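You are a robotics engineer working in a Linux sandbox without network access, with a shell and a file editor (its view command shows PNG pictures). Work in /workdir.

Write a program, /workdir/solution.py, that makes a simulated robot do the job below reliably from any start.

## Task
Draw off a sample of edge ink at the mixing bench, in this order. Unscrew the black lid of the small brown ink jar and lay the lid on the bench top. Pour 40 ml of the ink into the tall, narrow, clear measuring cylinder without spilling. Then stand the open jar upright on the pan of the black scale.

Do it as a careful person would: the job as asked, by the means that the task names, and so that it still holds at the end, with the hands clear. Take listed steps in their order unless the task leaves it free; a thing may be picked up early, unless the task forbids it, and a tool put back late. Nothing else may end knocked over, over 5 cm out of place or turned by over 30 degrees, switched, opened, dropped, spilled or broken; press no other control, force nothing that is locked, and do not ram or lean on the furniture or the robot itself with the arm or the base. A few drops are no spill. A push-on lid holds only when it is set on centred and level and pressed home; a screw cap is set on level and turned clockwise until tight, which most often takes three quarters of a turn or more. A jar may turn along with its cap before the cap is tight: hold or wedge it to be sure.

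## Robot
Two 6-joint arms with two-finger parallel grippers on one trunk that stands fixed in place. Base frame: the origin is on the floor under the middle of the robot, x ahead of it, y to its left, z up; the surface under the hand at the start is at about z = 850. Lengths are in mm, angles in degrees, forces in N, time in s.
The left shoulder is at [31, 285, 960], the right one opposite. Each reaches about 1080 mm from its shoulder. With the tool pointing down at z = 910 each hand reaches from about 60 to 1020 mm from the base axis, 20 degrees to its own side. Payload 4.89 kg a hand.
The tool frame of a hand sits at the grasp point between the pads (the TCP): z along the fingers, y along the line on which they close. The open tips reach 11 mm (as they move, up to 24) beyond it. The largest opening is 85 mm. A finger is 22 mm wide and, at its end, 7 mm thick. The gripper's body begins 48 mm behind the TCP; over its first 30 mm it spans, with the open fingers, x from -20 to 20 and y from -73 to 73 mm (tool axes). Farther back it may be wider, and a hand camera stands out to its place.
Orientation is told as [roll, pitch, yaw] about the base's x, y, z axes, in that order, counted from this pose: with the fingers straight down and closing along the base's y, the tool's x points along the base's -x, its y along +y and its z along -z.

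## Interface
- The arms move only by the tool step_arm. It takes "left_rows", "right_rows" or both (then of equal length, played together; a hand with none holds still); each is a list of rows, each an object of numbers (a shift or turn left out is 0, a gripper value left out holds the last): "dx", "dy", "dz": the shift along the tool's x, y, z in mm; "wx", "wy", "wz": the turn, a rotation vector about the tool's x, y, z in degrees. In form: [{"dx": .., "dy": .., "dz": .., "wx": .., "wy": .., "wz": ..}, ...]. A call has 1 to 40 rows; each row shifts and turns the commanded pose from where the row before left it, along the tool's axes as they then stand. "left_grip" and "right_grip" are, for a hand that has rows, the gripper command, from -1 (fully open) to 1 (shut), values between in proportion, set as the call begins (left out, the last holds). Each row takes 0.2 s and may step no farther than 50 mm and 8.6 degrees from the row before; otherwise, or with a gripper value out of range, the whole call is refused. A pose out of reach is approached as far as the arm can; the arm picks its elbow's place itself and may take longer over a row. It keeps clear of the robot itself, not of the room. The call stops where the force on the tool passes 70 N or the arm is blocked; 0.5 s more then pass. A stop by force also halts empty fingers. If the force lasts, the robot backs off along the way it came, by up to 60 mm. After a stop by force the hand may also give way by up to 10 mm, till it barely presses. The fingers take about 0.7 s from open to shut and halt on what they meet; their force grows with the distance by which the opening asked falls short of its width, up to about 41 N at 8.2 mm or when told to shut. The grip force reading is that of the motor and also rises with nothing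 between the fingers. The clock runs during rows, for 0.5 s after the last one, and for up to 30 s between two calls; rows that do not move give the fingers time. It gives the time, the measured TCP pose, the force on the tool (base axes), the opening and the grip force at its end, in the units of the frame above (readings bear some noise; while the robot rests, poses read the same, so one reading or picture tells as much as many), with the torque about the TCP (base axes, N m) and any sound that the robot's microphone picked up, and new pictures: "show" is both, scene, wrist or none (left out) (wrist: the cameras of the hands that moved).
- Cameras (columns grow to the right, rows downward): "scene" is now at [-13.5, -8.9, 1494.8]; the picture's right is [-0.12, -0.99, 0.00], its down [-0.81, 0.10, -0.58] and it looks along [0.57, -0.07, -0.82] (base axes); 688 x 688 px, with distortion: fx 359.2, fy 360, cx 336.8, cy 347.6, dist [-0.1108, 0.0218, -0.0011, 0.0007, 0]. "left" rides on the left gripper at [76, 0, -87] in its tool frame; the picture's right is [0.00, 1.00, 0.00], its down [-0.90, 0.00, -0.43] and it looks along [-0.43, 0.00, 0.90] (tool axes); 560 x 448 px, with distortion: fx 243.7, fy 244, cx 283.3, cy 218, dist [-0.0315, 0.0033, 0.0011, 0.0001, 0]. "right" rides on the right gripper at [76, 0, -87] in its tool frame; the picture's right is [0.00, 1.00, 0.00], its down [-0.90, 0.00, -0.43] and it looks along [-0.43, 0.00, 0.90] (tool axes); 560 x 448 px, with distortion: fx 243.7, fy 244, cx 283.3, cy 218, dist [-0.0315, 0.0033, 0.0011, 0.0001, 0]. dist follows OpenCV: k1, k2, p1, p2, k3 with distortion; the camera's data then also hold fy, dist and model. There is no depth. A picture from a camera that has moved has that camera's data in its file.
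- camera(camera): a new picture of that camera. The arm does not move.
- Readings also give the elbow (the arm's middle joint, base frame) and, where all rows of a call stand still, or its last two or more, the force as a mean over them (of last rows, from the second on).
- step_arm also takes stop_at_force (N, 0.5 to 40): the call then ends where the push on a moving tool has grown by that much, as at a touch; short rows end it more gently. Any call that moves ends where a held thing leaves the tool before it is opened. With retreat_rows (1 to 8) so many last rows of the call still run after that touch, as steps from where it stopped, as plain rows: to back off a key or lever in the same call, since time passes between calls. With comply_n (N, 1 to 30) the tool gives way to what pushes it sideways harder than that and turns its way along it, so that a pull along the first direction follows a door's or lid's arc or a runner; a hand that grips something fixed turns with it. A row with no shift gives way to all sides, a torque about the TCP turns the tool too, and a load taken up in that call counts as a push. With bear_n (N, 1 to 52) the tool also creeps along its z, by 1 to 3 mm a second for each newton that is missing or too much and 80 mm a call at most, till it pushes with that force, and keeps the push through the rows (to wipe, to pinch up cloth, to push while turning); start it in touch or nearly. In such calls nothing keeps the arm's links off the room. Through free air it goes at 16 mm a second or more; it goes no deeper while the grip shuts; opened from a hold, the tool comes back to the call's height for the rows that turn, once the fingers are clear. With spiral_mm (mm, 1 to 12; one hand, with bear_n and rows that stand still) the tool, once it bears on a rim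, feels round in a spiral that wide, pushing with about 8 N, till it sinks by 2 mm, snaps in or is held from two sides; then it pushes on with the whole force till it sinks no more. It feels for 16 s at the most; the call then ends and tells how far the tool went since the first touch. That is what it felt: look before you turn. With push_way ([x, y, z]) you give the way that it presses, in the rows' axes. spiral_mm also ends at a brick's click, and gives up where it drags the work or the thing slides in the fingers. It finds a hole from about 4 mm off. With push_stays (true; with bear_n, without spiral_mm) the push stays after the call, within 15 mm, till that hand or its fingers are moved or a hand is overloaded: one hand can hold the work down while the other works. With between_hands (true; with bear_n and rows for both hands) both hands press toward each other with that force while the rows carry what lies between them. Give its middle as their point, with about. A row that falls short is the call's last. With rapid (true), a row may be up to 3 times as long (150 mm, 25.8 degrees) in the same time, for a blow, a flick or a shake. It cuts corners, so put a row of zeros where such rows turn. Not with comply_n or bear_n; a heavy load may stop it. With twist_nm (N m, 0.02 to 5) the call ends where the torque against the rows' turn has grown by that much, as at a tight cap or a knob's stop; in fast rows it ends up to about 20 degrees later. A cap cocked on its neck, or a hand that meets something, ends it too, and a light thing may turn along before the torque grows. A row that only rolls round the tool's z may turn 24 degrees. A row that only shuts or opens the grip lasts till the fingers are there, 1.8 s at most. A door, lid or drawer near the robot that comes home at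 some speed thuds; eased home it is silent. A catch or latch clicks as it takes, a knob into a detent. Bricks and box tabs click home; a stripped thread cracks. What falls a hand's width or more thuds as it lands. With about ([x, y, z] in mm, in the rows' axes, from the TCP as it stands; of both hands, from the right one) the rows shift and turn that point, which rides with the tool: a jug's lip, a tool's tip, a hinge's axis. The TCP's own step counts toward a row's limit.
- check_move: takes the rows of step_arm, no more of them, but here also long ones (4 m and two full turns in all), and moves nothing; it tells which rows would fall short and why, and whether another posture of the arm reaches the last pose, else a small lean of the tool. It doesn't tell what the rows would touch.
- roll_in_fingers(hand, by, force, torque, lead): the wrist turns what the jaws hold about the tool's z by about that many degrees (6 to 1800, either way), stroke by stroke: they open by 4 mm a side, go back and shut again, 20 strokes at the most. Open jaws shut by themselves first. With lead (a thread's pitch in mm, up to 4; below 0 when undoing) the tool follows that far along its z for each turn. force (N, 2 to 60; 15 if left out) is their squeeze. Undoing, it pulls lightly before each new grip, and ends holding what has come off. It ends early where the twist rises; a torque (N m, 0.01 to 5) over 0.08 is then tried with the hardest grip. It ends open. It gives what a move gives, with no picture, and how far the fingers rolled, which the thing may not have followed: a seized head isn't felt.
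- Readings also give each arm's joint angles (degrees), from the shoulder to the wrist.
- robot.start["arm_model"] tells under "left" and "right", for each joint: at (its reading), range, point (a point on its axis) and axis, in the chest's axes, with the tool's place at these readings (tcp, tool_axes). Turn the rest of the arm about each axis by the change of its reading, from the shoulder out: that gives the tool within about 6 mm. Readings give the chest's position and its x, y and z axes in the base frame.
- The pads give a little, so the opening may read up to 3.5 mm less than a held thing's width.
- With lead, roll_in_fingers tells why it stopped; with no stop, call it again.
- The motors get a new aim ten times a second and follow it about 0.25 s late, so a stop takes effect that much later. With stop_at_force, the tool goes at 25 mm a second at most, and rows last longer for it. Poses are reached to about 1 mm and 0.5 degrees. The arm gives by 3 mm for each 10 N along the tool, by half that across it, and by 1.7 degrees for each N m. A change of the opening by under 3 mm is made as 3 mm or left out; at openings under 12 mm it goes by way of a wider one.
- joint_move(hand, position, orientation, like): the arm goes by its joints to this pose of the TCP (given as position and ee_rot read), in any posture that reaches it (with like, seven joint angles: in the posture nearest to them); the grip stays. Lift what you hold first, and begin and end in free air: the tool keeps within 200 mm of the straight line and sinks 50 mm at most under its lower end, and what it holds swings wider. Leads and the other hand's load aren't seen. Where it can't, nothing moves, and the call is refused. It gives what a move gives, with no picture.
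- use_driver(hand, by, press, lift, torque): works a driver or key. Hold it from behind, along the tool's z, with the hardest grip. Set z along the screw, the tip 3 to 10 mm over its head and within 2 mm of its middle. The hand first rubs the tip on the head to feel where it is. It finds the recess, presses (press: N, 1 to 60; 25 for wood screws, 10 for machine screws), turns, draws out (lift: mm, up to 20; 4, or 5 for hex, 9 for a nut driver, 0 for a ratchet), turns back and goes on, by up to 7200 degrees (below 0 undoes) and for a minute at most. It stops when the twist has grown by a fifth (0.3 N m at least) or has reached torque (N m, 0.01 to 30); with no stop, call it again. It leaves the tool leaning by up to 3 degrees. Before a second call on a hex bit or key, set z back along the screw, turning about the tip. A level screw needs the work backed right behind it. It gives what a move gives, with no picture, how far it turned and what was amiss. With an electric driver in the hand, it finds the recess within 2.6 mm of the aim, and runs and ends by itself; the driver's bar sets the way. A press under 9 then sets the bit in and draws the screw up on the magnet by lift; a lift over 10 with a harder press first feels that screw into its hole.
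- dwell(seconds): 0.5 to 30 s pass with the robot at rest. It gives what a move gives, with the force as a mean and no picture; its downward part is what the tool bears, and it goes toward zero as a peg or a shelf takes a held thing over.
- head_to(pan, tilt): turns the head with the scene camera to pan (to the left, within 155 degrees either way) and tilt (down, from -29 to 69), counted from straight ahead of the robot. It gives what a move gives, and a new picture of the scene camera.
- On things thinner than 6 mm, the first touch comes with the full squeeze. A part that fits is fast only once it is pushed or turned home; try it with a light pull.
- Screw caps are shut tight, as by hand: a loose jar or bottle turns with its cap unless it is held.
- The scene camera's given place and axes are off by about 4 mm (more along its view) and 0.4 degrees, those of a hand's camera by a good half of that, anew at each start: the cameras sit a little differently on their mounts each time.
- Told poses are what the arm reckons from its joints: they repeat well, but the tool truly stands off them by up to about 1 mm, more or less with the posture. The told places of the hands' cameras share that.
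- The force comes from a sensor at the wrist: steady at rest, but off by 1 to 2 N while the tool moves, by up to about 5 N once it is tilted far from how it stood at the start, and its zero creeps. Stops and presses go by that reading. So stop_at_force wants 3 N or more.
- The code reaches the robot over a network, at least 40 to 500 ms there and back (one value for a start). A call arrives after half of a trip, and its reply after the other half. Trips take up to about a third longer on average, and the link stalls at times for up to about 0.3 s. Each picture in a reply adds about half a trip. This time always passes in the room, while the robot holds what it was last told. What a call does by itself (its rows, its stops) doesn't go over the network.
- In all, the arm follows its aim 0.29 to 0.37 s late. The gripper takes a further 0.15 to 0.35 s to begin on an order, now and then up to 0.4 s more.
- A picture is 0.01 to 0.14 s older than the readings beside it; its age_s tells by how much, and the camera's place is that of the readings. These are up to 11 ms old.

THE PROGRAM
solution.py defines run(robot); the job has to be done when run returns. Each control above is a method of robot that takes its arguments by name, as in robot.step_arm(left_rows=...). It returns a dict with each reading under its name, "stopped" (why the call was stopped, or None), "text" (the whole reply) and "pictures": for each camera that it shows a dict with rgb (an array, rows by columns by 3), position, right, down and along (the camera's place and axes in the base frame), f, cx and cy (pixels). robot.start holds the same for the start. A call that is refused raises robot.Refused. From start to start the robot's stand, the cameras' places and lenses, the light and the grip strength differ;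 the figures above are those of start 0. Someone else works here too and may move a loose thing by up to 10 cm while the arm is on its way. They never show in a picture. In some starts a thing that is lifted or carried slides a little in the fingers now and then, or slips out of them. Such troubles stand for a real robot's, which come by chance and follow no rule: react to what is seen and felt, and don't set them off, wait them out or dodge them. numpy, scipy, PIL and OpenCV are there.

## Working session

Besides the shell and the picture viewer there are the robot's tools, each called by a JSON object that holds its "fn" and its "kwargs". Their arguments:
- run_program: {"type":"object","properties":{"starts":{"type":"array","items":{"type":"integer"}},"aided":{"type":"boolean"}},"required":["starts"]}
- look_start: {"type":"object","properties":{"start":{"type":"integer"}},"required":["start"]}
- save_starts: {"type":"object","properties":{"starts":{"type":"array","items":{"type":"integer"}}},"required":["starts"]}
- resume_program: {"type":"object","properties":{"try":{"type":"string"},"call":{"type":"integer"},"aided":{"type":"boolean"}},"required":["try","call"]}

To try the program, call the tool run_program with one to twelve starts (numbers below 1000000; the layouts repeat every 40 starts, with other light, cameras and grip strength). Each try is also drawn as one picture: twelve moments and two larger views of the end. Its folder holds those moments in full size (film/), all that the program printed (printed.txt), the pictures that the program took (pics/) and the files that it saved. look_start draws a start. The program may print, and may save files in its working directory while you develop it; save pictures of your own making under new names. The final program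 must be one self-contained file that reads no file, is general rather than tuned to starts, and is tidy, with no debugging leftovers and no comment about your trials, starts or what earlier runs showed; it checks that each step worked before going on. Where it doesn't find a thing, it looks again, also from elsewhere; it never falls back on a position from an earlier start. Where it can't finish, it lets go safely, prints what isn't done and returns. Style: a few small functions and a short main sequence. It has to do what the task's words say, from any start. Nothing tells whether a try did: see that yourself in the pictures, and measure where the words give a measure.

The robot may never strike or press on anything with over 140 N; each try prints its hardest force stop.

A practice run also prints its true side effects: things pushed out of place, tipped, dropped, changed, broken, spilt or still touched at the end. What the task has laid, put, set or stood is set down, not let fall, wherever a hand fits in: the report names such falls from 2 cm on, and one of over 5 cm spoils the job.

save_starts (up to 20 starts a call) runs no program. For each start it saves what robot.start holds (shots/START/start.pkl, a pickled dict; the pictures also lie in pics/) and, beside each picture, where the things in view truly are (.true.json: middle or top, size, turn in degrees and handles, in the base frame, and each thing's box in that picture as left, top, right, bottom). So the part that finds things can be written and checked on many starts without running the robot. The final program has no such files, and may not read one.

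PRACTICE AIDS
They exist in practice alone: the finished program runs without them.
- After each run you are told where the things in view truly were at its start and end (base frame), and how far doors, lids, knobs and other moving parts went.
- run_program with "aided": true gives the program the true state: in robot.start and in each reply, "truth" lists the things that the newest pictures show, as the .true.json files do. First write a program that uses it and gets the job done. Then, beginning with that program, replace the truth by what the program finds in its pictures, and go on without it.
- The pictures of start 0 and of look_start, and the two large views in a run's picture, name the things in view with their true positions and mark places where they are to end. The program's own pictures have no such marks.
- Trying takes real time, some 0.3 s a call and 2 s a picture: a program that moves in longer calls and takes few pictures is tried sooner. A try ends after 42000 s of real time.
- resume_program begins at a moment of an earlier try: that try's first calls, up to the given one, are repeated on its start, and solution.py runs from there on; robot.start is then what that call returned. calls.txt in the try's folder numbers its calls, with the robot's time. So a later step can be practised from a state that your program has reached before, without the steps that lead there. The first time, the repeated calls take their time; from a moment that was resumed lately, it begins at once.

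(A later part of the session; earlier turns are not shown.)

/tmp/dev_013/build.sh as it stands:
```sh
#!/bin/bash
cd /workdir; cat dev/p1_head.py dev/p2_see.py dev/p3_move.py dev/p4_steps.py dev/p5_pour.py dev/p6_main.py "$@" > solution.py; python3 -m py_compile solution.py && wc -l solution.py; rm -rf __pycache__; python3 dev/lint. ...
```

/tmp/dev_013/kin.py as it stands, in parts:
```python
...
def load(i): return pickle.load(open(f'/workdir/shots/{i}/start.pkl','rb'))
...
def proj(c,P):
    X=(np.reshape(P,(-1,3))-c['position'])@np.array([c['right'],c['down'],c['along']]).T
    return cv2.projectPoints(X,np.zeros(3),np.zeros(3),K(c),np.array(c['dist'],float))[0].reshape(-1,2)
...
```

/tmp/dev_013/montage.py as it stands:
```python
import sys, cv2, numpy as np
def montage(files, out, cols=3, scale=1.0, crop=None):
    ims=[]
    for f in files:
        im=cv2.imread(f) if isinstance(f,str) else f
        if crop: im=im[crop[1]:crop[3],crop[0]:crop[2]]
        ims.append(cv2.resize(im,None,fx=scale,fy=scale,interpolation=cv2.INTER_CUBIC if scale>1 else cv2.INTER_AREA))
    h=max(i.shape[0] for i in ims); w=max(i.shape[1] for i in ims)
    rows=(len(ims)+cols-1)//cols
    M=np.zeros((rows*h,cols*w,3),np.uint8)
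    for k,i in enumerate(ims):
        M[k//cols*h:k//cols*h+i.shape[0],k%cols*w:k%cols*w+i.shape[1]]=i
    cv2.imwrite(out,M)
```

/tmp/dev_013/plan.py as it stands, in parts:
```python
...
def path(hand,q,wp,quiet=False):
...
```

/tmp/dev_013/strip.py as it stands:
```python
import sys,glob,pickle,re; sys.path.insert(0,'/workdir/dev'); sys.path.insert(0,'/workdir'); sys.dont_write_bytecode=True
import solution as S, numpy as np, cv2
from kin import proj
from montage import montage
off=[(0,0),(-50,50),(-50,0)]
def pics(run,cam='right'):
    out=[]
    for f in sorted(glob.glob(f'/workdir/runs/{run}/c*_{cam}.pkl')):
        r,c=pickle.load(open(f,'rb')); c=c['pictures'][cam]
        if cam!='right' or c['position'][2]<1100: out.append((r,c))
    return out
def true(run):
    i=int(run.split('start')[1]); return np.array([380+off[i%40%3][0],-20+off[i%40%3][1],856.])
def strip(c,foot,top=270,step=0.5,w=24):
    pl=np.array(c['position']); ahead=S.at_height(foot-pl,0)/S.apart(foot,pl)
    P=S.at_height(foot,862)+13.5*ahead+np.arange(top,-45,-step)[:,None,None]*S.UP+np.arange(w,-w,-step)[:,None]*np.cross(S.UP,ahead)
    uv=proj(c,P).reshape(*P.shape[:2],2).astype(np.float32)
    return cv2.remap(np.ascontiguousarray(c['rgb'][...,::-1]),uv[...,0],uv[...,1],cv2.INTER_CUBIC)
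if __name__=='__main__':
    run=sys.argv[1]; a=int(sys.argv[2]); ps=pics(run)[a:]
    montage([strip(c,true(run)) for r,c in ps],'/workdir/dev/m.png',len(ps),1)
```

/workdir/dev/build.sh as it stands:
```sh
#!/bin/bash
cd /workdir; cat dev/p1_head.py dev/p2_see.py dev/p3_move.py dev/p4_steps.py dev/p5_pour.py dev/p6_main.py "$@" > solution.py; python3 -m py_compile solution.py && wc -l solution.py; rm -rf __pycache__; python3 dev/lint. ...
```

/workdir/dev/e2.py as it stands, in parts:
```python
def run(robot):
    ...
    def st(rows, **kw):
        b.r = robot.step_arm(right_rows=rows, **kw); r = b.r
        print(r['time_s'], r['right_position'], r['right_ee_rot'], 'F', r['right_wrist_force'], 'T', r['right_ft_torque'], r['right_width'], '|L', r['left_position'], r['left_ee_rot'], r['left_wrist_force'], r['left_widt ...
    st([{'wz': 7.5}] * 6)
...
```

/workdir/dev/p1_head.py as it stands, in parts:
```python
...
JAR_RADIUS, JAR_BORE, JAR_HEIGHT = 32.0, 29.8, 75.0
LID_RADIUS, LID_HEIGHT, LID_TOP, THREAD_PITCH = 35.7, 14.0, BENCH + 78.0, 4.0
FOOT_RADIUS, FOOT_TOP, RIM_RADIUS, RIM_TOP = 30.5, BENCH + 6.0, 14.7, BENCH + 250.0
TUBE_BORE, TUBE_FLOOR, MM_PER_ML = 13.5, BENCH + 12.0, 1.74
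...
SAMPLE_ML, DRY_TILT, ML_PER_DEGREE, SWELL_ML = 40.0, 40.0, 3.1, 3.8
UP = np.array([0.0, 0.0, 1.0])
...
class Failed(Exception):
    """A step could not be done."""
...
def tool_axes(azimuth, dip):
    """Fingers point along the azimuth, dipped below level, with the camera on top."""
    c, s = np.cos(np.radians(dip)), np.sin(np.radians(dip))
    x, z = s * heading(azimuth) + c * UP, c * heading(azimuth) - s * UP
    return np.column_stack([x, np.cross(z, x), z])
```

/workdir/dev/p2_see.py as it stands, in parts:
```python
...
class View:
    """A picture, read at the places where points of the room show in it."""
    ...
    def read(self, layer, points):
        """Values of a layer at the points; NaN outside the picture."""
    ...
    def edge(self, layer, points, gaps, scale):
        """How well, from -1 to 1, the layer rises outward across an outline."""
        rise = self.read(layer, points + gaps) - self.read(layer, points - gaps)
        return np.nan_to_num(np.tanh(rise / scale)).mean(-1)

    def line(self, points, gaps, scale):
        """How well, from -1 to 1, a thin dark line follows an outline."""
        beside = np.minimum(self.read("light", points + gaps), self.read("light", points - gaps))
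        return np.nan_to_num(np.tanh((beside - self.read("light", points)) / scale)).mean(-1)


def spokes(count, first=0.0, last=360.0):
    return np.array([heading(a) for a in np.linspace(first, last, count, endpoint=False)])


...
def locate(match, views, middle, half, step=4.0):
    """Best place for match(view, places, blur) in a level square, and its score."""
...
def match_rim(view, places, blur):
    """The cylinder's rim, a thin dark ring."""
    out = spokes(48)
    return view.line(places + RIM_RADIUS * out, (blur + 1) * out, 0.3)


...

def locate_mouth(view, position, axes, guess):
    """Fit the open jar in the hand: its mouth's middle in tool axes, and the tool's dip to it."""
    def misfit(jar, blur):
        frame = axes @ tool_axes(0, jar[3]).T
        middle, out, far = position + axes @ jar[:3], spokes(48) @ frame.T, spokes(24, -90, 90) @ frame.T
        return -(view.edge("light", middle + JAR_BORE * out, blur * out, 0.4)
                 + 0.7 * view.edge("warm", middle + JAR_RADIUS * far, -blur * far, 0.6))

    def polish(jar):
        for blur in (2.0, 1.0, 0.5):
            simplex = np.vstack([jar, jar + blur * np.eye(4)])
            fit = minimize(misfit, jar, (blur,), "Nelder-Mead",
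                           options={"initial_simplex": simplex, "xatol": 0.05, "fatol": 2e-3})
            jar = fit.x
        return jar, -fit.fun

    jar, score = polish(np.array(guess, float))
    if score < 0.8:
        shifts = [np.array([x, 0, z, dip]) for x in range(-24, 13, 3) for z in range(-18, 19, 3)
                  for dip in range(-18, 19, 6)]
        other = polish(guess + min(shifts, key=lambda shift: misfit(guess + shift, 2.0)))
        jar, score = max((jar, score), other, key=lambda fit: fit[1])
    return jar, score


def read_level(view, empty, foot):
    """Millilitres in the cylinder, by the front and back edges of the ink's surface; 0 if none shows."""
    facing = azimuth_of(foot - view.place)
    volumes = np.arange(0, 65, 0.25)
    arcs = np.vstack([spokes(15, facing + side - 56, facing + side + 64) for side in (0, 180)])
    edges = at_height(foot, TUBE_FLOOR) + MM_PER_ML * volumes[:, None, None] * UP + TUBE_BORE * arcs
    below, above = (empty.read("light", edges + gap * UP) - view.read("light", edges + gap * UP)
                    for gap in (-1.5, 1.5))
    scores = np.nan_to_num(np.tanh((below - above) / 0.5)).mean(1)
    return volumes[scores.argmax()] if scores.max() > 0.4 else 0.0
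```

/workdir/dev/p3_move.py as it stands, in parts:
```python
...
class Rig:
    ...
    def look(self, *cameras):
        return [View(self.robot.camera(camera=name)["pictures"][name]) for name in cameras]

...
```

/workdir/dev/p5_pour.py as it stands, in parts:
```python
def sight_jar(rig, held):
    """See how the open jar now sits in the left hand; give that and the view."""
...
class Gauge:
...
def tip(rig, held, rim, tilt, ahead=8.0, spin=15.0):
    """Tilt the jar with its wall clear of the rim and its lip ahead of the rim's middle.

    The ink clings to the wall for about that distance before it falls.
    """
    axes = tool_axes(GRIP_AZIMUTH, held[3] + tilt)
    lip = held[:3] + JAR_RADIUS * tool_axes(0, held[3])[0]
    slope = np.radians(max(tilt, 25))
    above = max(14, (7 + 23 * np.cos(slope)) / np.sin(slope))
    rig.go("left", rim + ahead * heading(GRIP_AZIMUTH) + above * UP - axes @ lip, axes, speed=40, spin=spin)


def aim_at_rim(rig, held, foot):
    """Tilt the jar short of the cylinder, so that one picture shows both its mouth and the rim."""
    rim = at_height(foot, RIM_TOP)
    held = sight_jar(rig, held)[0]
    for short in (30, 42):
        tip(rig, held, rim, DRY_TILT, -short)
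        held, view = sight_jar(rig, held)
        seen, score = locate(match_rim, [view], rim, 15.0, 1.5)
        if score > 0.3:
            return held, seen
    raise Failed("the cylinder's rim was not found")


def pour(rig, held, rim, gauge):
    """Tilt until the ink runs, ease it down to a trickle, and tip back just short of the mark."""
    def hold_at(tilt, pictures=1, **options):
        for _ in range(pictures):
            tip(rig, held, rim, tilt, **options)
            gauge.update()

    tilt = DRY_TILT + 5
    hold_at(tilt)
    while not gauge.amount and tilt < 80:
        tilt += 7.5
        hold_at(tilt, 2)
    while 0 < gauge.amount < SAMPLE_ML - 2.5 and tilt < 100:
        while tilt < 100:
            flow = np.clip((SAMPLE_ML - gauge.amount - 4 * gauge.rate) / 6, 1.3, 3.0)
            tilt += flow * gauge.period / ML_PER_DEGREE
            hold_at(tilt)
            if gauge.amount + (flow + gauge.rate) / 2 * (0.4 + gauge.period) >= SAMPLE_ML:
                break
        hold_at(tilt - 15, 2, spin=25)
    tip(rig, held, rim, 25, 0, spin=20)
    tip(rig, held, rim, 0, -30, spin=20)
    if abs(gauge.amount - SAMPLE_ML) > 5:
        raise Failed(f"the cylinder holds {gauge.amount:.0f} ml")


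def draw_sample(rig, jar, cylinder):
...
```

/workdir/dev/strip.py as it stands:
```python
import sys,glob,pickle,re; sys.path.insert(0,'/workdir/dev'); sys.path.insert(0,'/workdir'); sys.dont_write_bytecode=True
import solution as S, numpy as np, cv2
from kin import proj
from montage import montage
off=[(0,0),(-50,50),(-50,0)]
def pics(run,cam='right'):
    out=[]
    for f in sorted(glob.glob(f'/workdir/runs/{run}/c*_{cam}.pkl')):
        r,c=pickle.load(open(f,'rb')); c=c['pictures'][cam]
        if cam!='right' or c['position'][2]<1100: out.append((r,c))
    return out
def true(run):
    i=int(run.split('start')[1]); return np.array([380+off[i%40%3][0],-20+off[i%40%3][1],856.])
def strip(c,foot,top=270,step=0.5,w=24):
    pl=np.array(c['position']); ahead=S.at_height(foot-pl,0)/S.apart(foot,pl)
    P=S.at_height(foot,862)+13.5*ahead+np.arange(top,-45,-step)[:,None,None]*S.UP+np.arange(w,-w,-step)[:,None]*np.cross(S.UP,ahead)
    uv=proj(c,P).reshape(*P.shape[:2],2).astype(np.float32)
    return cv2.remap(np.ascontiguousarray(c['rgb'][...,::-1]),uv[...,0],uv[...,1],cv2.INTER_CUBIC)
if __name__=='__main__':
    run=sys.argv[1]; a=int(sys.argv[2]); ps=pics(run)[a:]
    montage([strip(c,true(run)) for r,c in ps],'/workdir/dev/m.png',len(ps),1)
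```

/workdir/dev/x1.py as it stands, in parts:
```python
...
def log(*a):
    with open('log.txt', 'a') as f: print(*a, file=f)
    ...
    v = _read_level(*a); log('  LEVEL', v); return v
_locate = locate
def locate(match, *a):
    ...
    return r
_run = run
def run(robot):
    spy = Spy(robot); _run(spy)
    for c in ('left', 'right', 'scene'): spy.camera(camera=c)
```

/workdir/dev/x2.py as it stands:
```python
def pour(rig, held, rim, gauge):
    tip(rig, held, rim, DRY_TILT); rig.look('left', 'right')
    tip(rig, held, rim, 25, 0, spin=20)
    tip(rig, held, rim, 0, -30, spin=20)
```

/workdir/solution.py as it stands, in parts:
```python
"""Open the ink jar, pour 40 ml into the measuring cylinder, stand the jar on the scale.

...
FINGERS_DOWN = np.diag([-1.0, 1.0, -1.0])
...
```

```bash
cd /workdir; ls runs/014_start24 | grep -v pkl; for s in $(seq 13 24); do echo -n "$s: "; grep -E "rim|left the|locate (cylinder|scale|jar \[7)" runs/014_start$s/log.txt | tail -n +4 | sed 's/locate //; s/cylinder/c/; s/ 856\. *//; s/ 1100\. *//; s/ 868\. *//' | cut -c1-60 | tr -s ' ' | tr '\n' ';'; echo; done; for s in $(seq 13 24); do echo -n "$s: "; grep held runs/014_start$s/log.txt | sed 's/held//' | tr -s ' ' | tr '\n' ';'; echo; done
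cat > dev/t9.py <<'E'
import sys; sys.path.insert(0,'/workdir/dev')
from strip import *
from solution import *
L={13:1,14:2,15:0,16:1,17:2,18:0,19:1,20:2,21:1,22:2,23:2,24:2}
def rims(s):
    rim=np.array([380+off[L[s]][0],-20+off[L[s]][1],1100.])
    out=[]
    for r,c in pics(f'014_start{s}','left'):
        A=Rotation.from_euler('xyz',r['left_ee_rot'],degrees=True).as_matrix()@FINGERS_DOWN
        if -A[2,2]>0.7: out.append((r,c))
    return rim,out
if __name__=='__main__':
  ims=[]
  for s in L:
    rim,ps=rims(s); r,c=ps[0]
    u,v=proj(c,rim)[0]; ims.append(cv2.getRectSubPix(np.ascontiguousarray(c['rgb'][...,::-1]),(90,90),(float(u),float(v))))
  montage(ims,'/workdir/dev/m.png',6,2.4)
E
python3 dev/t9.py
```

```text
calls.txt
film
film.png
log.txt
pics
printed.txt
solution.py
13:  c [333.3 26.3] 0.8; rim [ 333. 29.6] 0.29; rim [ 332.8 29.7] 0.57; scale [ 727. -124.7 ] 0.65;
14:  c [330.3 -21.3] 0.79; rim [ 328.5 -21.2] 0.73; scale [ 754.3 -164.2 ] 0.71;
15:  c [381.3 -23. ] 0.74; rim [ 380.6 -18.7] 0.17; rim [ 380.4 -18.7] 0.45; scale [ 768.5 -164. ] 0.63;
16:  c [329. 28.7] 0.77; rim [ 332.3 25.5] 0.68; scale [ 730.8 -112.5 ] 0.67;
17:  c [330. -22.3] 0.78; rim [ 332.2 -22.7] 0.74; scale [ 747. -167.5 ] 0.69;
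18:  c [382. -24.] 0.78; rim [ 381.7 -18.9] 0.06; rim [ 381.7 -18.7] 0.35; scale [ 785.7 -164.7 ] 0.67;
19:  c [329. 27.7] 0.8; rim [ 331.4 28.7] 0.38; scale [ 725. -112.2 ] 0.68;
20:  c [329. -25.3] 0.8; rim [ 331.1 -17.8] 0.25; rim [ 331.1 -18. ] 0.58; scale [ 736. -155. ] 0.66;
21:  c [332.7 29.3] 0.79; rim [ 330.8 30.1] 0.61; scale [ 742.3 -113.3 ] 0.69;
22:  c [326.7 -25.3] 0.77; rim [ 329.2 -24.3] 0.64; scale [ 731.2 -167.8 ] 0.68;
23:  c [331.7 -23. ] 0.81; rim [ 328. -20.4] 0.57; scale [ 732.5 -165.8 ] 0.66;
24:  c [327.3 -25.3] 0.81; rim [ 331.2 -16.9] 0.05; rim [ 331. -16.7] 0.29;
13:  [ 35.7 -2. -13.2 17. ] 0.93; [ 35.5 -2.1 -13. 17.2] 0.95; [ 34. -1.3 -11.2 19.5] 0.79; [ 35.7 -2.5 -12.3 16.4] 1.09; [ 35.8 -2.1 -12.4 16.6] 1.08; [ 35.4 -1.9 -13.2 16.5] 0.99;
14:  [ 38. 0.9 -13.5 16.4] 0.97; [ 38.5 0.5 -13.4 16.1] 1.06; [ 38.2 0.9 -13. 16.2] 1.04; [ 38.8 0.7 -13. 16.2] 1.14; [ 38.7 1.2 -13.1 16.2] 1.03;
15:  [ 34.8 1.4 -10.9 17. ] 0.97; [ 34.8 1.2 -11. 16.6] 1.07; [ 35. 1.5 -10.9 16.5] 1.05; [ 35.3 1.1 -10.6 16. ] 1.2; [ 35.4 0.9 -11. 16.2] 1.21; [ 35.1 1.5 -11.3 16.3] 1.08;
16:  [ 38.4 -3.5 -12.3 16.7] 0.93; [ 30.8 -3.7 -11.8 16.6] 0.96; [ 30.9 -3.5 -11.9 16.5] 0.97; [ 30.4 -4.1 -10.7 16.7] 1.11; [ 28.2 -4.2 -13.1 18.4] 1.03;
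17:  [ 39.4 -3.1 -13.5 12.3] 0.66; [ 38.4 -3. -18.9 16.5] 1.1; [ 38.9 -2.9 -18.8 16.5] 1.11; [ 36.8 -3.3 -20.3 20.2] 1.23; [ 30.8 -3. -19.6 18. ] 0.82;
18:  [34.6 0.8 -9.6 15.9] 0.92; [34.2 0.5 -9.1 16.3] 0.98; [33.9 0.9 -9.1 16.1] 0.98; [34.3 0.6 -8.8 15.6] 1.1; [34.2 0.6 -8.6 15.8] 1.1; [33.7 0.9 -9.3 15.9] 0.98;
19:  [ 37.9 -0.6 -20.2 16.6] 0.99; [ 37.9 -0.5 -20.1 16.5] 1.0; [ 37.8 -0.8 -20.4 16.6] 1.0; [ 37.6 -1.2 -19.1 16.1] 1.12; [ 37.8 -1. -19.8 16.3] 1.02;
20:  [ 33.9 0.7 -16.7 16.6] 0.94; [ 33.9 0.7 -16.8 16.2] 0.98; [ 34. 0.4 -16.9 15.9] 0.98; [ 33.4 0.5 -15.8 16.1] 1.1; [ 33.4 0.3 -15.8 15.9] 1.09; [ 29.3 0.7 -19.3 18.7] 1.01;
21:  [ 36.4 -1.6 -10.7 16. ] 0.92; [29.9 -1.1 -9.2 16.4] 0.94; [30.3 -1. -9.6 16.2] 0.95; [ 29.7 -1.4 -11.2 18.8] 1.11; [ 22.9 -1.5 -13.4 21.8] 1.08;
22:  [ 40.4 -1.6 -22.2 16.6] 1.01; [ 40.6 -1.5 -22. 15.9] 1.08; [ 39.1 -0. -20.4 18.8] 0.88; [ 40.6 -1.5 -21.6 16. ] 1.18; [ 40.6 -1.5 -21.9 16.1] 1.05;
23:  [ 37.7 1.8 -12.3 16.7] 0.99; [ 38. 1.3 -12.4 16.6] 1.05; [ 37.7 1.5 -12.3 16.6] 1.04; [ 38.7 1.9 -12.4 16.6] 1.13; [ 38. 1.9 -12.5 16.5] 1.02;
24:  [ 31.3 2.1 -13.5 17.1] 0.9; [ 31.2 2. -13.5 17.1] 0.94; [ 31.1 2.5 -13.4 17.3] 0.95; [ 31. 2. -12.3 16.4] 1.11; [ 31.2 2.1 -12.6 16.4] 1.1;
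```

View /workdir/dev/m.png

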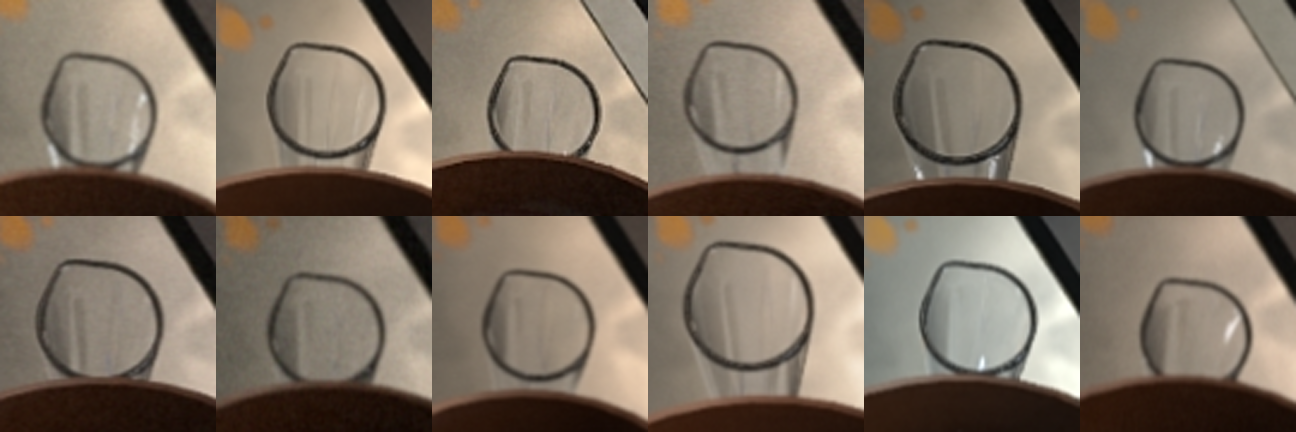

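```bash
cd /workdir; python3 - <<'E'
def sub(f,a,b):
    s=open(f).read(); assert s.count(a)==1,(f,a,s.count(a)); open(f,'w').write(s.replace(a,b))
sub('dev/p2_see.py','''        """How well, from -1 to 1, a thin dark line follows an outline."""''','''        """The share of an outline that a thin dark line follows."""''')
sub('dev/p2_see.py','''np.tanh((beside - self.read("light", points)) / scale)).mean(-1)''','''np.tanh((beside - self.read("light", points)) / scale)).clip(0).mean(-1)''')
s=open('dev/p2_see.py').read()
a=s.index('    def polish(jar):'); b=s.index('def read_level')
s=s[:a]+'''    def polish(jar, blurs):
        for blur in blurs:
            simplex = np.vstack([jar, jar + blur * np.eye(4)])
            fit = minimize(misfit, jar, (blur,), "Nelder-Mead",
                           options={"initial_simplex": simplex, "xatol": 0.05, "fatol": 2e-3})
            jar = fit.x
        return jar, -fit.fun

    shifts = [np.array([x, 0, z, dip]) for x in range(-21, 10, 3) for z in range(-12, 13, 2)
              for dip in range(-8, 13, 4)]
    shifts.sort(key=lambda shift: misfit(guess + shift, 1.5))
    fits = [polish(guess, (2.0, 1.0, 0.5)), polish(guess, (0.5,))]
    fits += [polish(guess + shift, (1.0, 0.5)) for shift in shifts[:3]]
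    return max(fits, key=lambda fit: fit[1])


'''+s[b:]
open('dev/p2_see.py','w').write(s)
E
dev/build.sh; cat > dev/t12.py <<'E'
import sys,time; sys.path.insert(0,'/workdir/dev')
from t9 import *
np.set_printoptions(precision=1, suppress=True, linewidth=220)
for s in L:
    rim,ps=rims(s); print(s,*[f'{(p-rim)[:2]} {sc:.2f}' for p,sc in (locate(match_rim,[View(c)],rim+(3,-4,0),15,1.2) for r,c in ps)], 'bg',round(locate(match_rim,[View(ps[0][1])],rim+(-25,-35,0),12,1.2)[1],2))
for run in ('014_start13','014_start17','014_start22','013_start6','013_start11','013_start2'):
    h=np.array([38.5,0,-11,16.]); print(run,end=' '); t=time.time(); ps=pics(run,'left')[:-1]
    for r,c in ps:
        p=np.array(r['left_position']); A=Rotation.from_euler('xyz',r['left_ee_rot'],degrees=True).as_matrix()@FINGERS_DOWN
        h,s=locate_mouth(View(c),p,A,h); print(int(np.degrees(np.arcsin(-A[2,2]))),str(h).replace('  ',' '),round(s,2),end='; ')
    print(round((time.time()-t)/len(ps),2),'s')
E
python3 dev/t12.py
```

```text
585 solution.py
unused: []
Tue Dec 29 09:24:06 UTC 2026
13 [ 3.3 -0.4] 0.41 [ 3.  -0.4] 0.62 [12.9  7.2] 0.08 bg 0.14
14 [-1.5 -1.4] 0.83 [4.3 3.7] 0.06 bg 0.13
15 [0.6 1.3] 0.46 [0.7 1.5] 0.67 [9.1 6. ] 0.10 bg 0.16
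16 [ 2.5 -4.7] 0.65 [-4.  10.5] 0.08 bg 0.15
17 [ 2.2 -2.7] 0.78 [ 2.4 10.6] 0.07 bg 0.14
18 [1.6 1.2] 0.46 [1.8 1.8] 0.54 [12.1  8.1] 0.07 bg 0.12
19 [ 1.3 -1.4] 0.66 [-1.2 11.6] 0.10 bg 0.16
20 [1.2 2.1] 0.42 [1.4 1.9] 0.58 [7.2 5.1] 0.10 bg 0.1
21 [ 1. -0.] 0.61 [18.6 11. ] 0.07 bg 0.13
22 [-0.8 -4.4] 0.78 [18.6  4. ] 0.05 bg 0.17
23 [-1.8 -0.5] 0.54 [8.6 4.6] 0.06 bg 0.15
24 [1.  3.3] 0.39 [-1.7  3.9] 0.45 bg 0.07
014_start13 16 [ 35.7 -2. -13.2 16.9] 0.93; 16 [ 35.5 -2.1 -13.1 17.1] 0.95; 16 [ 35.8 -2.2 -13.4 16.8] 0.96; 59 [ 35.7 -2.5 -12.3 16.5] 1.09; 56 [ 35.7 -2.1 -12.4 16.7] 1.08; 56 [ 35.8 -2.2 -12.9 16.4] 1.07; 15 [ 35.4 -1.9 -13.2 16.5] 0.99; 0.9 s
014_start17 16 [ 33.8 -0.1 -12.2 23.3] 0.68; 16 [ 33.6 -0.2 -13.2 23.1] 0.72; 16 [ 36.6 -1.6 -16.3 20.3] 0.85; 56 [ 36.8 -3.3 -20.3 20.1] 1.23; 60 [ 36.7 -3.2 -20.5 20.1] 1.25; 16 [ 29.8 -2.8 -22.7 23.3] 1.14; 0.98 s
014_start22 16 [ 40.4 -1.6 -22.2 16.6] 1.01; 16 [ 40.6 -1.5 -22.  15.9] 1.08; 16 [ 40.9 -1.2 -22.5 15.8] 1.06; 58 [ 40.6 -1.5 -21.6 16. ] 1.18; 55 [ 40.7 -1.6 -21.  15.7] 1.15; 15 [ 40.6 -1.5 -21.9 16.1] 1.05; 0.92 s
013_start6 16 [ 35.1 -0.1 -14.6 16.7] 0.99; 16 [ 34.9 -0.5 -14.3 16.7] 1.07; 41 [ 35.4 -0.2 -14.4 15.9] 1.07; 60 [ 34.6 -0.3 -13.4 16.6] 1.21; 69 [ 34.8 -0.2 -13.4 17. ] 1.15; 77 [ 34.9 -0.3 -13.3 16.8] 0.96; 45 [ 35.3 -0. -14.  15.7] 1.12; 15 [ 34.8 -0.4 -13.8 16.7] 1.05; 0.9 s
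013_start11 15 [ 36.6  2.1 -17.3 16.8] 0.9; 15 [ 38.3  2. -11.8 16.5] 0.87; 15 [ 38.4  1.9 -11.6 16.7] 0.9; 41 [ 38.7  1.9 -11.6 16. ] 0.92; 60 [ 38.1  2.4 -11.6 15.6] 1.01; 68 [ 38.6  2.1 -10.5 16.2] 1.02; 75 [37.8 2.2 -8.7 16.8] 0.89; 41 [37.6 2.3 -9.3 16.2] 0.93; 15 [ 35.4  1.5 -12.3 17.8] 0.93; 0.98 s
013_start2 15 [ 33.7  1.3 -12.4 16.4] 0.93; 16 [ 32.4  1.2 -14.4 17.5] 0.96; 42 [ 32.1  1.3 -14.  17.3] 1.06; 62 [ 32.4  1.1 -13.5 17.8] 1.11; 70 [ 32.1  1.1 -13.8 18.2] 1.09; 78 [ 32.  1.5 -13.6 18.8] 0.96; 43 [ 29.2  1.5 -13.  19.1] 1.09; 15 [ 19.6  1.3 -16.6 22.8] 1.03; 0.93 s
```

```bash
cd /workdir; python3 - <<'E'
s=open('dev/p2_see.py').read()
a=s.index('def locate_mouth('); b=s.index('def read_level')
s=s[:a]+'''def locate_rim(view, near):
    """Middle of the cylinder's rim, with its height judged by its size, and the score."""
    places = [locate(match_rim, [view], near + rise * UP, 15.0, 1.2)[0] for rise in range(-8, 9, 2)]
    return max(((place, match_rim(view, place, 1.0)) for place in places), key=lambda fit: fit[1])


def locate_mouth(view, position, axes, guess):
    """Fit the open jar in the hand: its mouth's middle in tool axes, and the tool's dip to it."""
    ring, arc = spokes(48), spokes(24, -90, 90)

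    def match(middles, dip, blur):
        frame = axes @ tool_axes(0, dip).T
        places, out, far = (position + middles @ axes.T)[..., None, :], ring @ frame.T, arc @ frame.T
        return (view.edge("light", places + JAR_BORE * out, blur * out, 0.4)
                + 0.7 * view.edge("warm", places + JAR_RADIUS * far, -blur * far, 0.6))

    def polish(jar):
        for blur in (1.0, 0.5):
            fit = minimize(lambda jar: -match(jar[:3], jar[3], blur), jar, method="Nelder-Mead", options={
                "initial_simplex": np.vstack([jar, jar + blur * np.eye(4)]), "xatol": 0.05, "fatol": 2e-3})
            jar = fit.x
        return jar, -fit.fun

    middles = guess[:3] + np.mgrid[-20:10:1.5, -4.5:5:1.5, -14:13:2.0].reshape(3, -1).T
    fits = [polish(np.r_[middles[match(middles, dip, 1.2).argmax()], dip]) for dip in guess[3] + np.arange(-6, 13, 3)]
    return max(polish(guess), *fits, key=lambda fit: fit[1])


'''+s[b:]
open('dev/p2_see.py','w').write(s)
E
dev/build.sh; cat > dev/t12.py <<'E'
import sys,time; sys.path.insert(0,'/workdir/dev')
from t9 import *
np.set_printoptions(precision=1, suppress=True, linewidth=220)
for s in L:
    rim,ps=rims(s); print(s,*[f'{(p-rim)} {sc:.2f}' for p,sc in (locate_rim(View(c),rim+(3,-4,0)) for r,c in ps[:2])], 'bg',round(locate_rim(View(ps[0][1]),rim+(-25,-35,0))[1],2))
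for run in [f'014_start{s}' for s in L]+['013_start6','013_start11','013_start2']:
    print(run[4:],end=' '); t=time.time(); ps=pics(run,'left')[:-1]
    for r,c in ps:
        p=np.array(r['left_position']); A=Rotation.from_euler('xyz',r['left_ee_rot'],degrees=True).as_matrix()@FINGERS_DOWN
        h,s=locate_mouth(View(c),p,A,np.array([38.5,0,-11,16.])); print('%.0f,%.0f,%.0f %.1f'%tuple(h),round(s,2),end='; ')
    print(round((time.time()-t)/len(ps),1),'s')
E
python3 dev/t12.py
```

```text
589 solution.py
unused: ['locate_rim']
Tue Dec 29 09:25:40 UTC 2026
13 [ 1.3 -1.8 -6. ] 0.62 [ 0.9 -2.3 -6. ] 0.75 bg 0.15
14 [-2.1 -2.  -2. ] 0.86 [3.4 4.3 6. ] 0.07 bg 0.12
15 [-2.3 -0.9 -8. ] 0.65 [-1.8 -0.3 -6. ] 0.85 bg 0.19
16 [ 1.4 -5.8 -4. ] 0.77 [-10.6  11.2   8. ] 0.09 bg 0.14
17 [ 3.  -1.2  4. ] 0.85 [4.1 3.7 4. ] 0.07 bg 0.13
18 [-1.2 -1.  -8. ] 0.69 [-1.4 -1.4 -8. ] 0.76 bg 0.15
19 [ 1.3 -1.4  0. ] 0.67 [-0.9 11.8  2. ] 0.11 bg 0.14
20 [-0.7  0.1 -6. ] 0.60 [-0.6  0.1 -6. ] 0.79 bg 0.18
21 [-0.7 -1.4 -6. ] 0.77 [19.8 12.1  2. ] 0.07 bg 0.14
22 [ 0.1 -2.9  4. ] 0.84 [-5.   9.5 -4. ] 0.05 bg 0.15
23 [-3.1 -1.5 -4. ] 0.75 [6.2 5.6 6. ] 0.07 bg 0.13
24 [-1.7  1.3 -8. ] 0.45 [-2.3  1.2 -8. ] 0.73 bg 0.15
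start13 36,-2,-13 16.9 0.93; 36,-2,-13 17.2 0.95; 36,-2,-13 16.8 0.96; 36,-3,-12 16.5 1.09; 36,-2,-12 16.7 1.08; 36,-2,-13 16.4 1.07; 35,-2,-13 16.5 0.99; 0.6 s
start14 38,1,-13 16.4 0.97; 38,0,-13 16.2 1.06; 38,1,-13 16.2 1.04; 39,1,-13 16.2 1.14; 39,1,-13 15.8 1.13; 39,1,-13 16.2 1.03; 0.6 s
start15 35,1,-11 17.0 0.97; 35,1,-11 16.6 1.07; 35,1,-11 16.5 1.05; 35,1,-11 16.2 1.21; 35,1,-11 16.3 1.21; 36,1,-10 16.2 1.18; 35,2,-11 16.4 1.08; 0.6 s
start16 38,-4,-12 16.7 0.93; 31,-4,-12 16.6 0.96; 31,-4,-12 16.5 0.97; 30,-4,-11 16.7 1.11; 30,-4,-11 16.6 1.11; 28,-4,-13 18.5 1.03; 0.6 s
start17 39,-3,-18 16.3 1.04; 38,-3,-19 16.5 1.1; 39,-3,-19 16.6 1.11; 37,-3,-20 20.1 1.23; 37,-3,-20 20.1 1.25; 30,-3,-23 23.3 1.14; 0.7 s
start18 35,1,-10 15.9 0.92; 34,0,-9 16.3 0.98; 34,1,-9 16.1 0.98; 34,1,-9 15.6 1.1; 34,1,-9 15.8 1.1; 35,0,-9 15.4 1.09; 34,1,-9 15.9 0.98; 0.7 s
start19 38,-1,-20 16.5 0.99; 38,-1,-20 16.5 1.0; 38,-1,-20 16.4 1.0; 38,-1,-19 16.1 1.12; 38,-0,-20 15.5 1.12; 38,-1,-20 16.3 1.02; 0.6 s
start20 34,1,-17 16.6 0.94; 34,1,-17 16.2 0.98; 34,0,-17 15.9 0.98; 33,1,-16 15.9 1.1; 33,0,-16 16.0 1.09; 34,1,-17 15.2 1.06; 29,1,-19 18.7 1.01; 0.6 s
start21 36,-2,-11 15.9 0.92; 30,-1,-9 16.2 0.94; 30,-1,-10 16.2 0.95; 30,-1,-11 18.8 1.11; 29,-2,-11 18.8 1.13; 23,-2,-13 21.8 1.08; 0.6 s
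start22 40,-2,-22 16.5 1.01; 41,-1,-22 16.0 1.08; 41,-1,-22 15.8 1.06; 41,-1,-22 16.0 1.18; 41,-2,-21 15.7 1.15; 41,-2,-22 16.1 1.05; 0.6 s
start23 38,2,-12 16.7 0.99; 38,1,-12 16.5 1.05; 38,2,-12 16.5 1.04; 39,2,-12 16.6 1.13; 39,2,-12 16.0 1.11; 38,2,-12 16.5 1.02; 0.6 s
start24 31,2,-13 17.1 0.9; 31,2,-13 17.1 0.94; 31,2,-13 17.2 0.95; 31,2,-12 16.4 1.11; 31,2,-13 16.4 1.1; 0.7 s
start6 35,-0,-15 16.6 0.99; 35,-0,-14 16.7 1.07; 35,-0,-14 15.9 1.07; 35,-0,-13 16.6 1.21; 35,-0,-13 17.0 1.15; 35,-0,-13 16.9 0.96; 35,-0,-14 15.7 1.12; 35,-0,-14 16.7 1.05; 0.6 s
start11 37,2,-17 16.8 0.9; 38,2,-12 16.5 0.87; 38,2,-12 16.7 0.9; 39,2,-12 16.0 0.92; 38,2,-12 15.6 1.01; 39,2,-10 16.2 1.02; 38,2,-9 16.8 0.89; 38,2,-9 16.2 0.93; 35,2,-12 17.8 0.93; 0.6 s
start2 34,1,-12 16.3 0.93; 32,1,-14 17.5 0.96; 32,1,-14 17.3 1.06; 32,1,-14 17.8 1.11; 32,1,-14 18.2 1.09; 32,1,-14 18.8 0.96; 29,2,-13 19.1 1.09; 20,1,-17 22.8 1.03; 0.6 s
```

```bash
cd /workdir; python3 - <<'E'
def sub(f,a,b):
    s=open(f).read(); assert s.count(a)==1,(f,a,s.count(a)); open(f,'w').write(s.replace(a,b))
sub('dev/p1_head.py','BENCH + 6.0, 14.7,','BENCH + 6.0, 14.3,')
sub('dev/p2_see.py','range(-8, 9, 2)','range(-10, 11, 2)')
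f='dev/p5_pour.py'
sub(f,'for short in (30, 42):','for short in (42, 54):')
sub(f,'''locate(match_rim, [view], rim, 15.0, 1.5)
        if score > 0.3:''','''locate_rim(view, rim)
        if score > 0.35:''')
sub(f,'max(14, (7 + 23 *','max(15, (9 + 23 *')
sub(f,'''        tilt += 7.5
''','''        held = sight_jar(rig, held)[0]
        tilt += 7.5
''')
sub(f,'''        while tilt < 100:
''','''        dry = 0.0
        while dry < 3.5 and tilt < 100:
''')
sub(f,'''                break
        hold_at(tilt - 15''','''                break
            dry = dry + gauge.period if gauge.rate < 0.2 else 0.0
        hold_at(tilt - 15''')
sub(f,'''        raise Failed(f"the cylinder holds {gauge.amount:.0f} ml")
''','''        raise Failed(f"the cylinder holds {gauge.amount:.0f} ml")
    return held
''')
sub(f,'''            pour(rig, held, rim, gauge)
            return held
''','''            return pour(rig, held, rim, gauge)
''')
s=open('dev/x1.py').read()
a=s.index('_locate = locate'); b=s.index('_run = run')
s=s[:a]+'''_locate_rim = locate_rim
def locate_rim(*a):
    r = _locate_rim(*a); log('  rim', r[0], round(r[1], 2)); return r
_tip = tip
def tip(rig, held, rim, tilt, *a, **k):
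    _tip(rig, held, rim, tilt, *a, **k); log('  TILT', round(tilt, 1), rig.now['time_s'])
'''+s[b:]
s=s.replace("    for c in ('left', 'right', 'scene')","    for c in ('left', 'right', 'scene')")
s+='''_stand = stand_on_scale
def stand_on_scale(rig, held, pan):
    rig.look('right'); _stand(rig, held, pan)
'''
open('dev/x1.py','w').write(s)
open('dev/x2.py','w').write(open('dev/x2.py').read()+'    return held\n')
open('dev/x3.py','w').write('''_pour = pour
def pour(rig, held, rim, gauge):
    global SAMPLE_ML
    if int(rig.robot.start["left_position"][0]) % 2: SAMPLE_ML = 31.0; log('  TOPUP TEST')
    return _pour(rig, held, rim, gauge)
_tip2 = tip
def tip(rig, *a, **k):
    global SAMPLE_ML
    if k.get('spin') == 25: SAMPLE_ML = 40.0
    _tip2(rig, *a, **k)
''')
E
dev/build.sh dev/x1.py dev/x3.py; python3 -c "
import pickle
print([(s,int(pickle.load(open(f'shots/{s}/start.pkl','rb'))['left_position'][0])%2) for s in range(1,20)])"
cat > dev/mass.py <<'E'
import sys; sys.path.insert(0,'/workdir/dev')
from strip import *
import os
ims=[]
for run in sys.argv[1:]:
    r,c=pics(run,'left')[-1]; p=np.array(r['left_position'])
    P=np.array([p[0]+50,p[1]-150,868.])+[12,104,0]+np.arange(70,-70,-.5)[None,:,None]*[1,0,0]+np.arange(-35,35,.5)[:,None,None]*[0,1,0]
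    uv=proj(c,P).reshape(*P.shape[:2],2).astype(np.float32)
    im=cv2.remap(np.ascontiguousarray(c['rgb'][...,::-1]),uv[...,0],uv[...,1],cv2.INTER_CUBIC)
    im=cv2.resize(im,None,fx=.8,fy=.8); cv2.putText(im,run.replace('_start',':'),(2,12),0,.45,(0,0,255),1); ims.append(im)
montage(ims,'/workdir/dev/m.png',6,1)
E
python3 dev/mass.py 014_start{13..23}
```

```text
645 solution.py
unused: []
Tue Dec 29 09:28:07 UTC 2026
[(1, 0), (2, 0), (3, 0), (4, 0), (5, 0), (6, 0), (7, 0), (8, 1), (9, 1), (10, 0), (11, 1), (12, 0), (13, 1), (14, 1), (15, 0), (16, 1), (17, 0), (18, 0), (19, 1)]
```

View /workdir/dev/m.png

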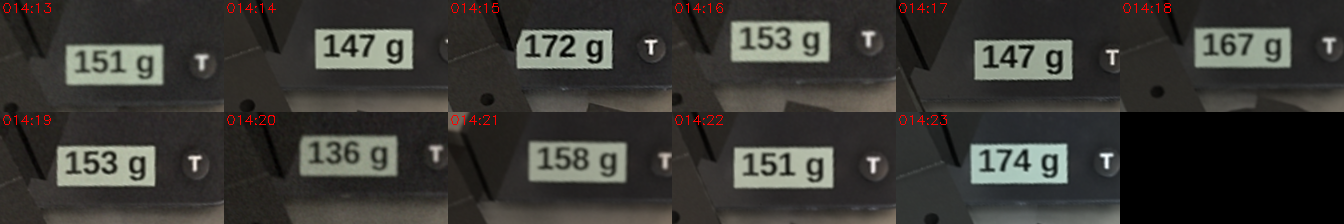

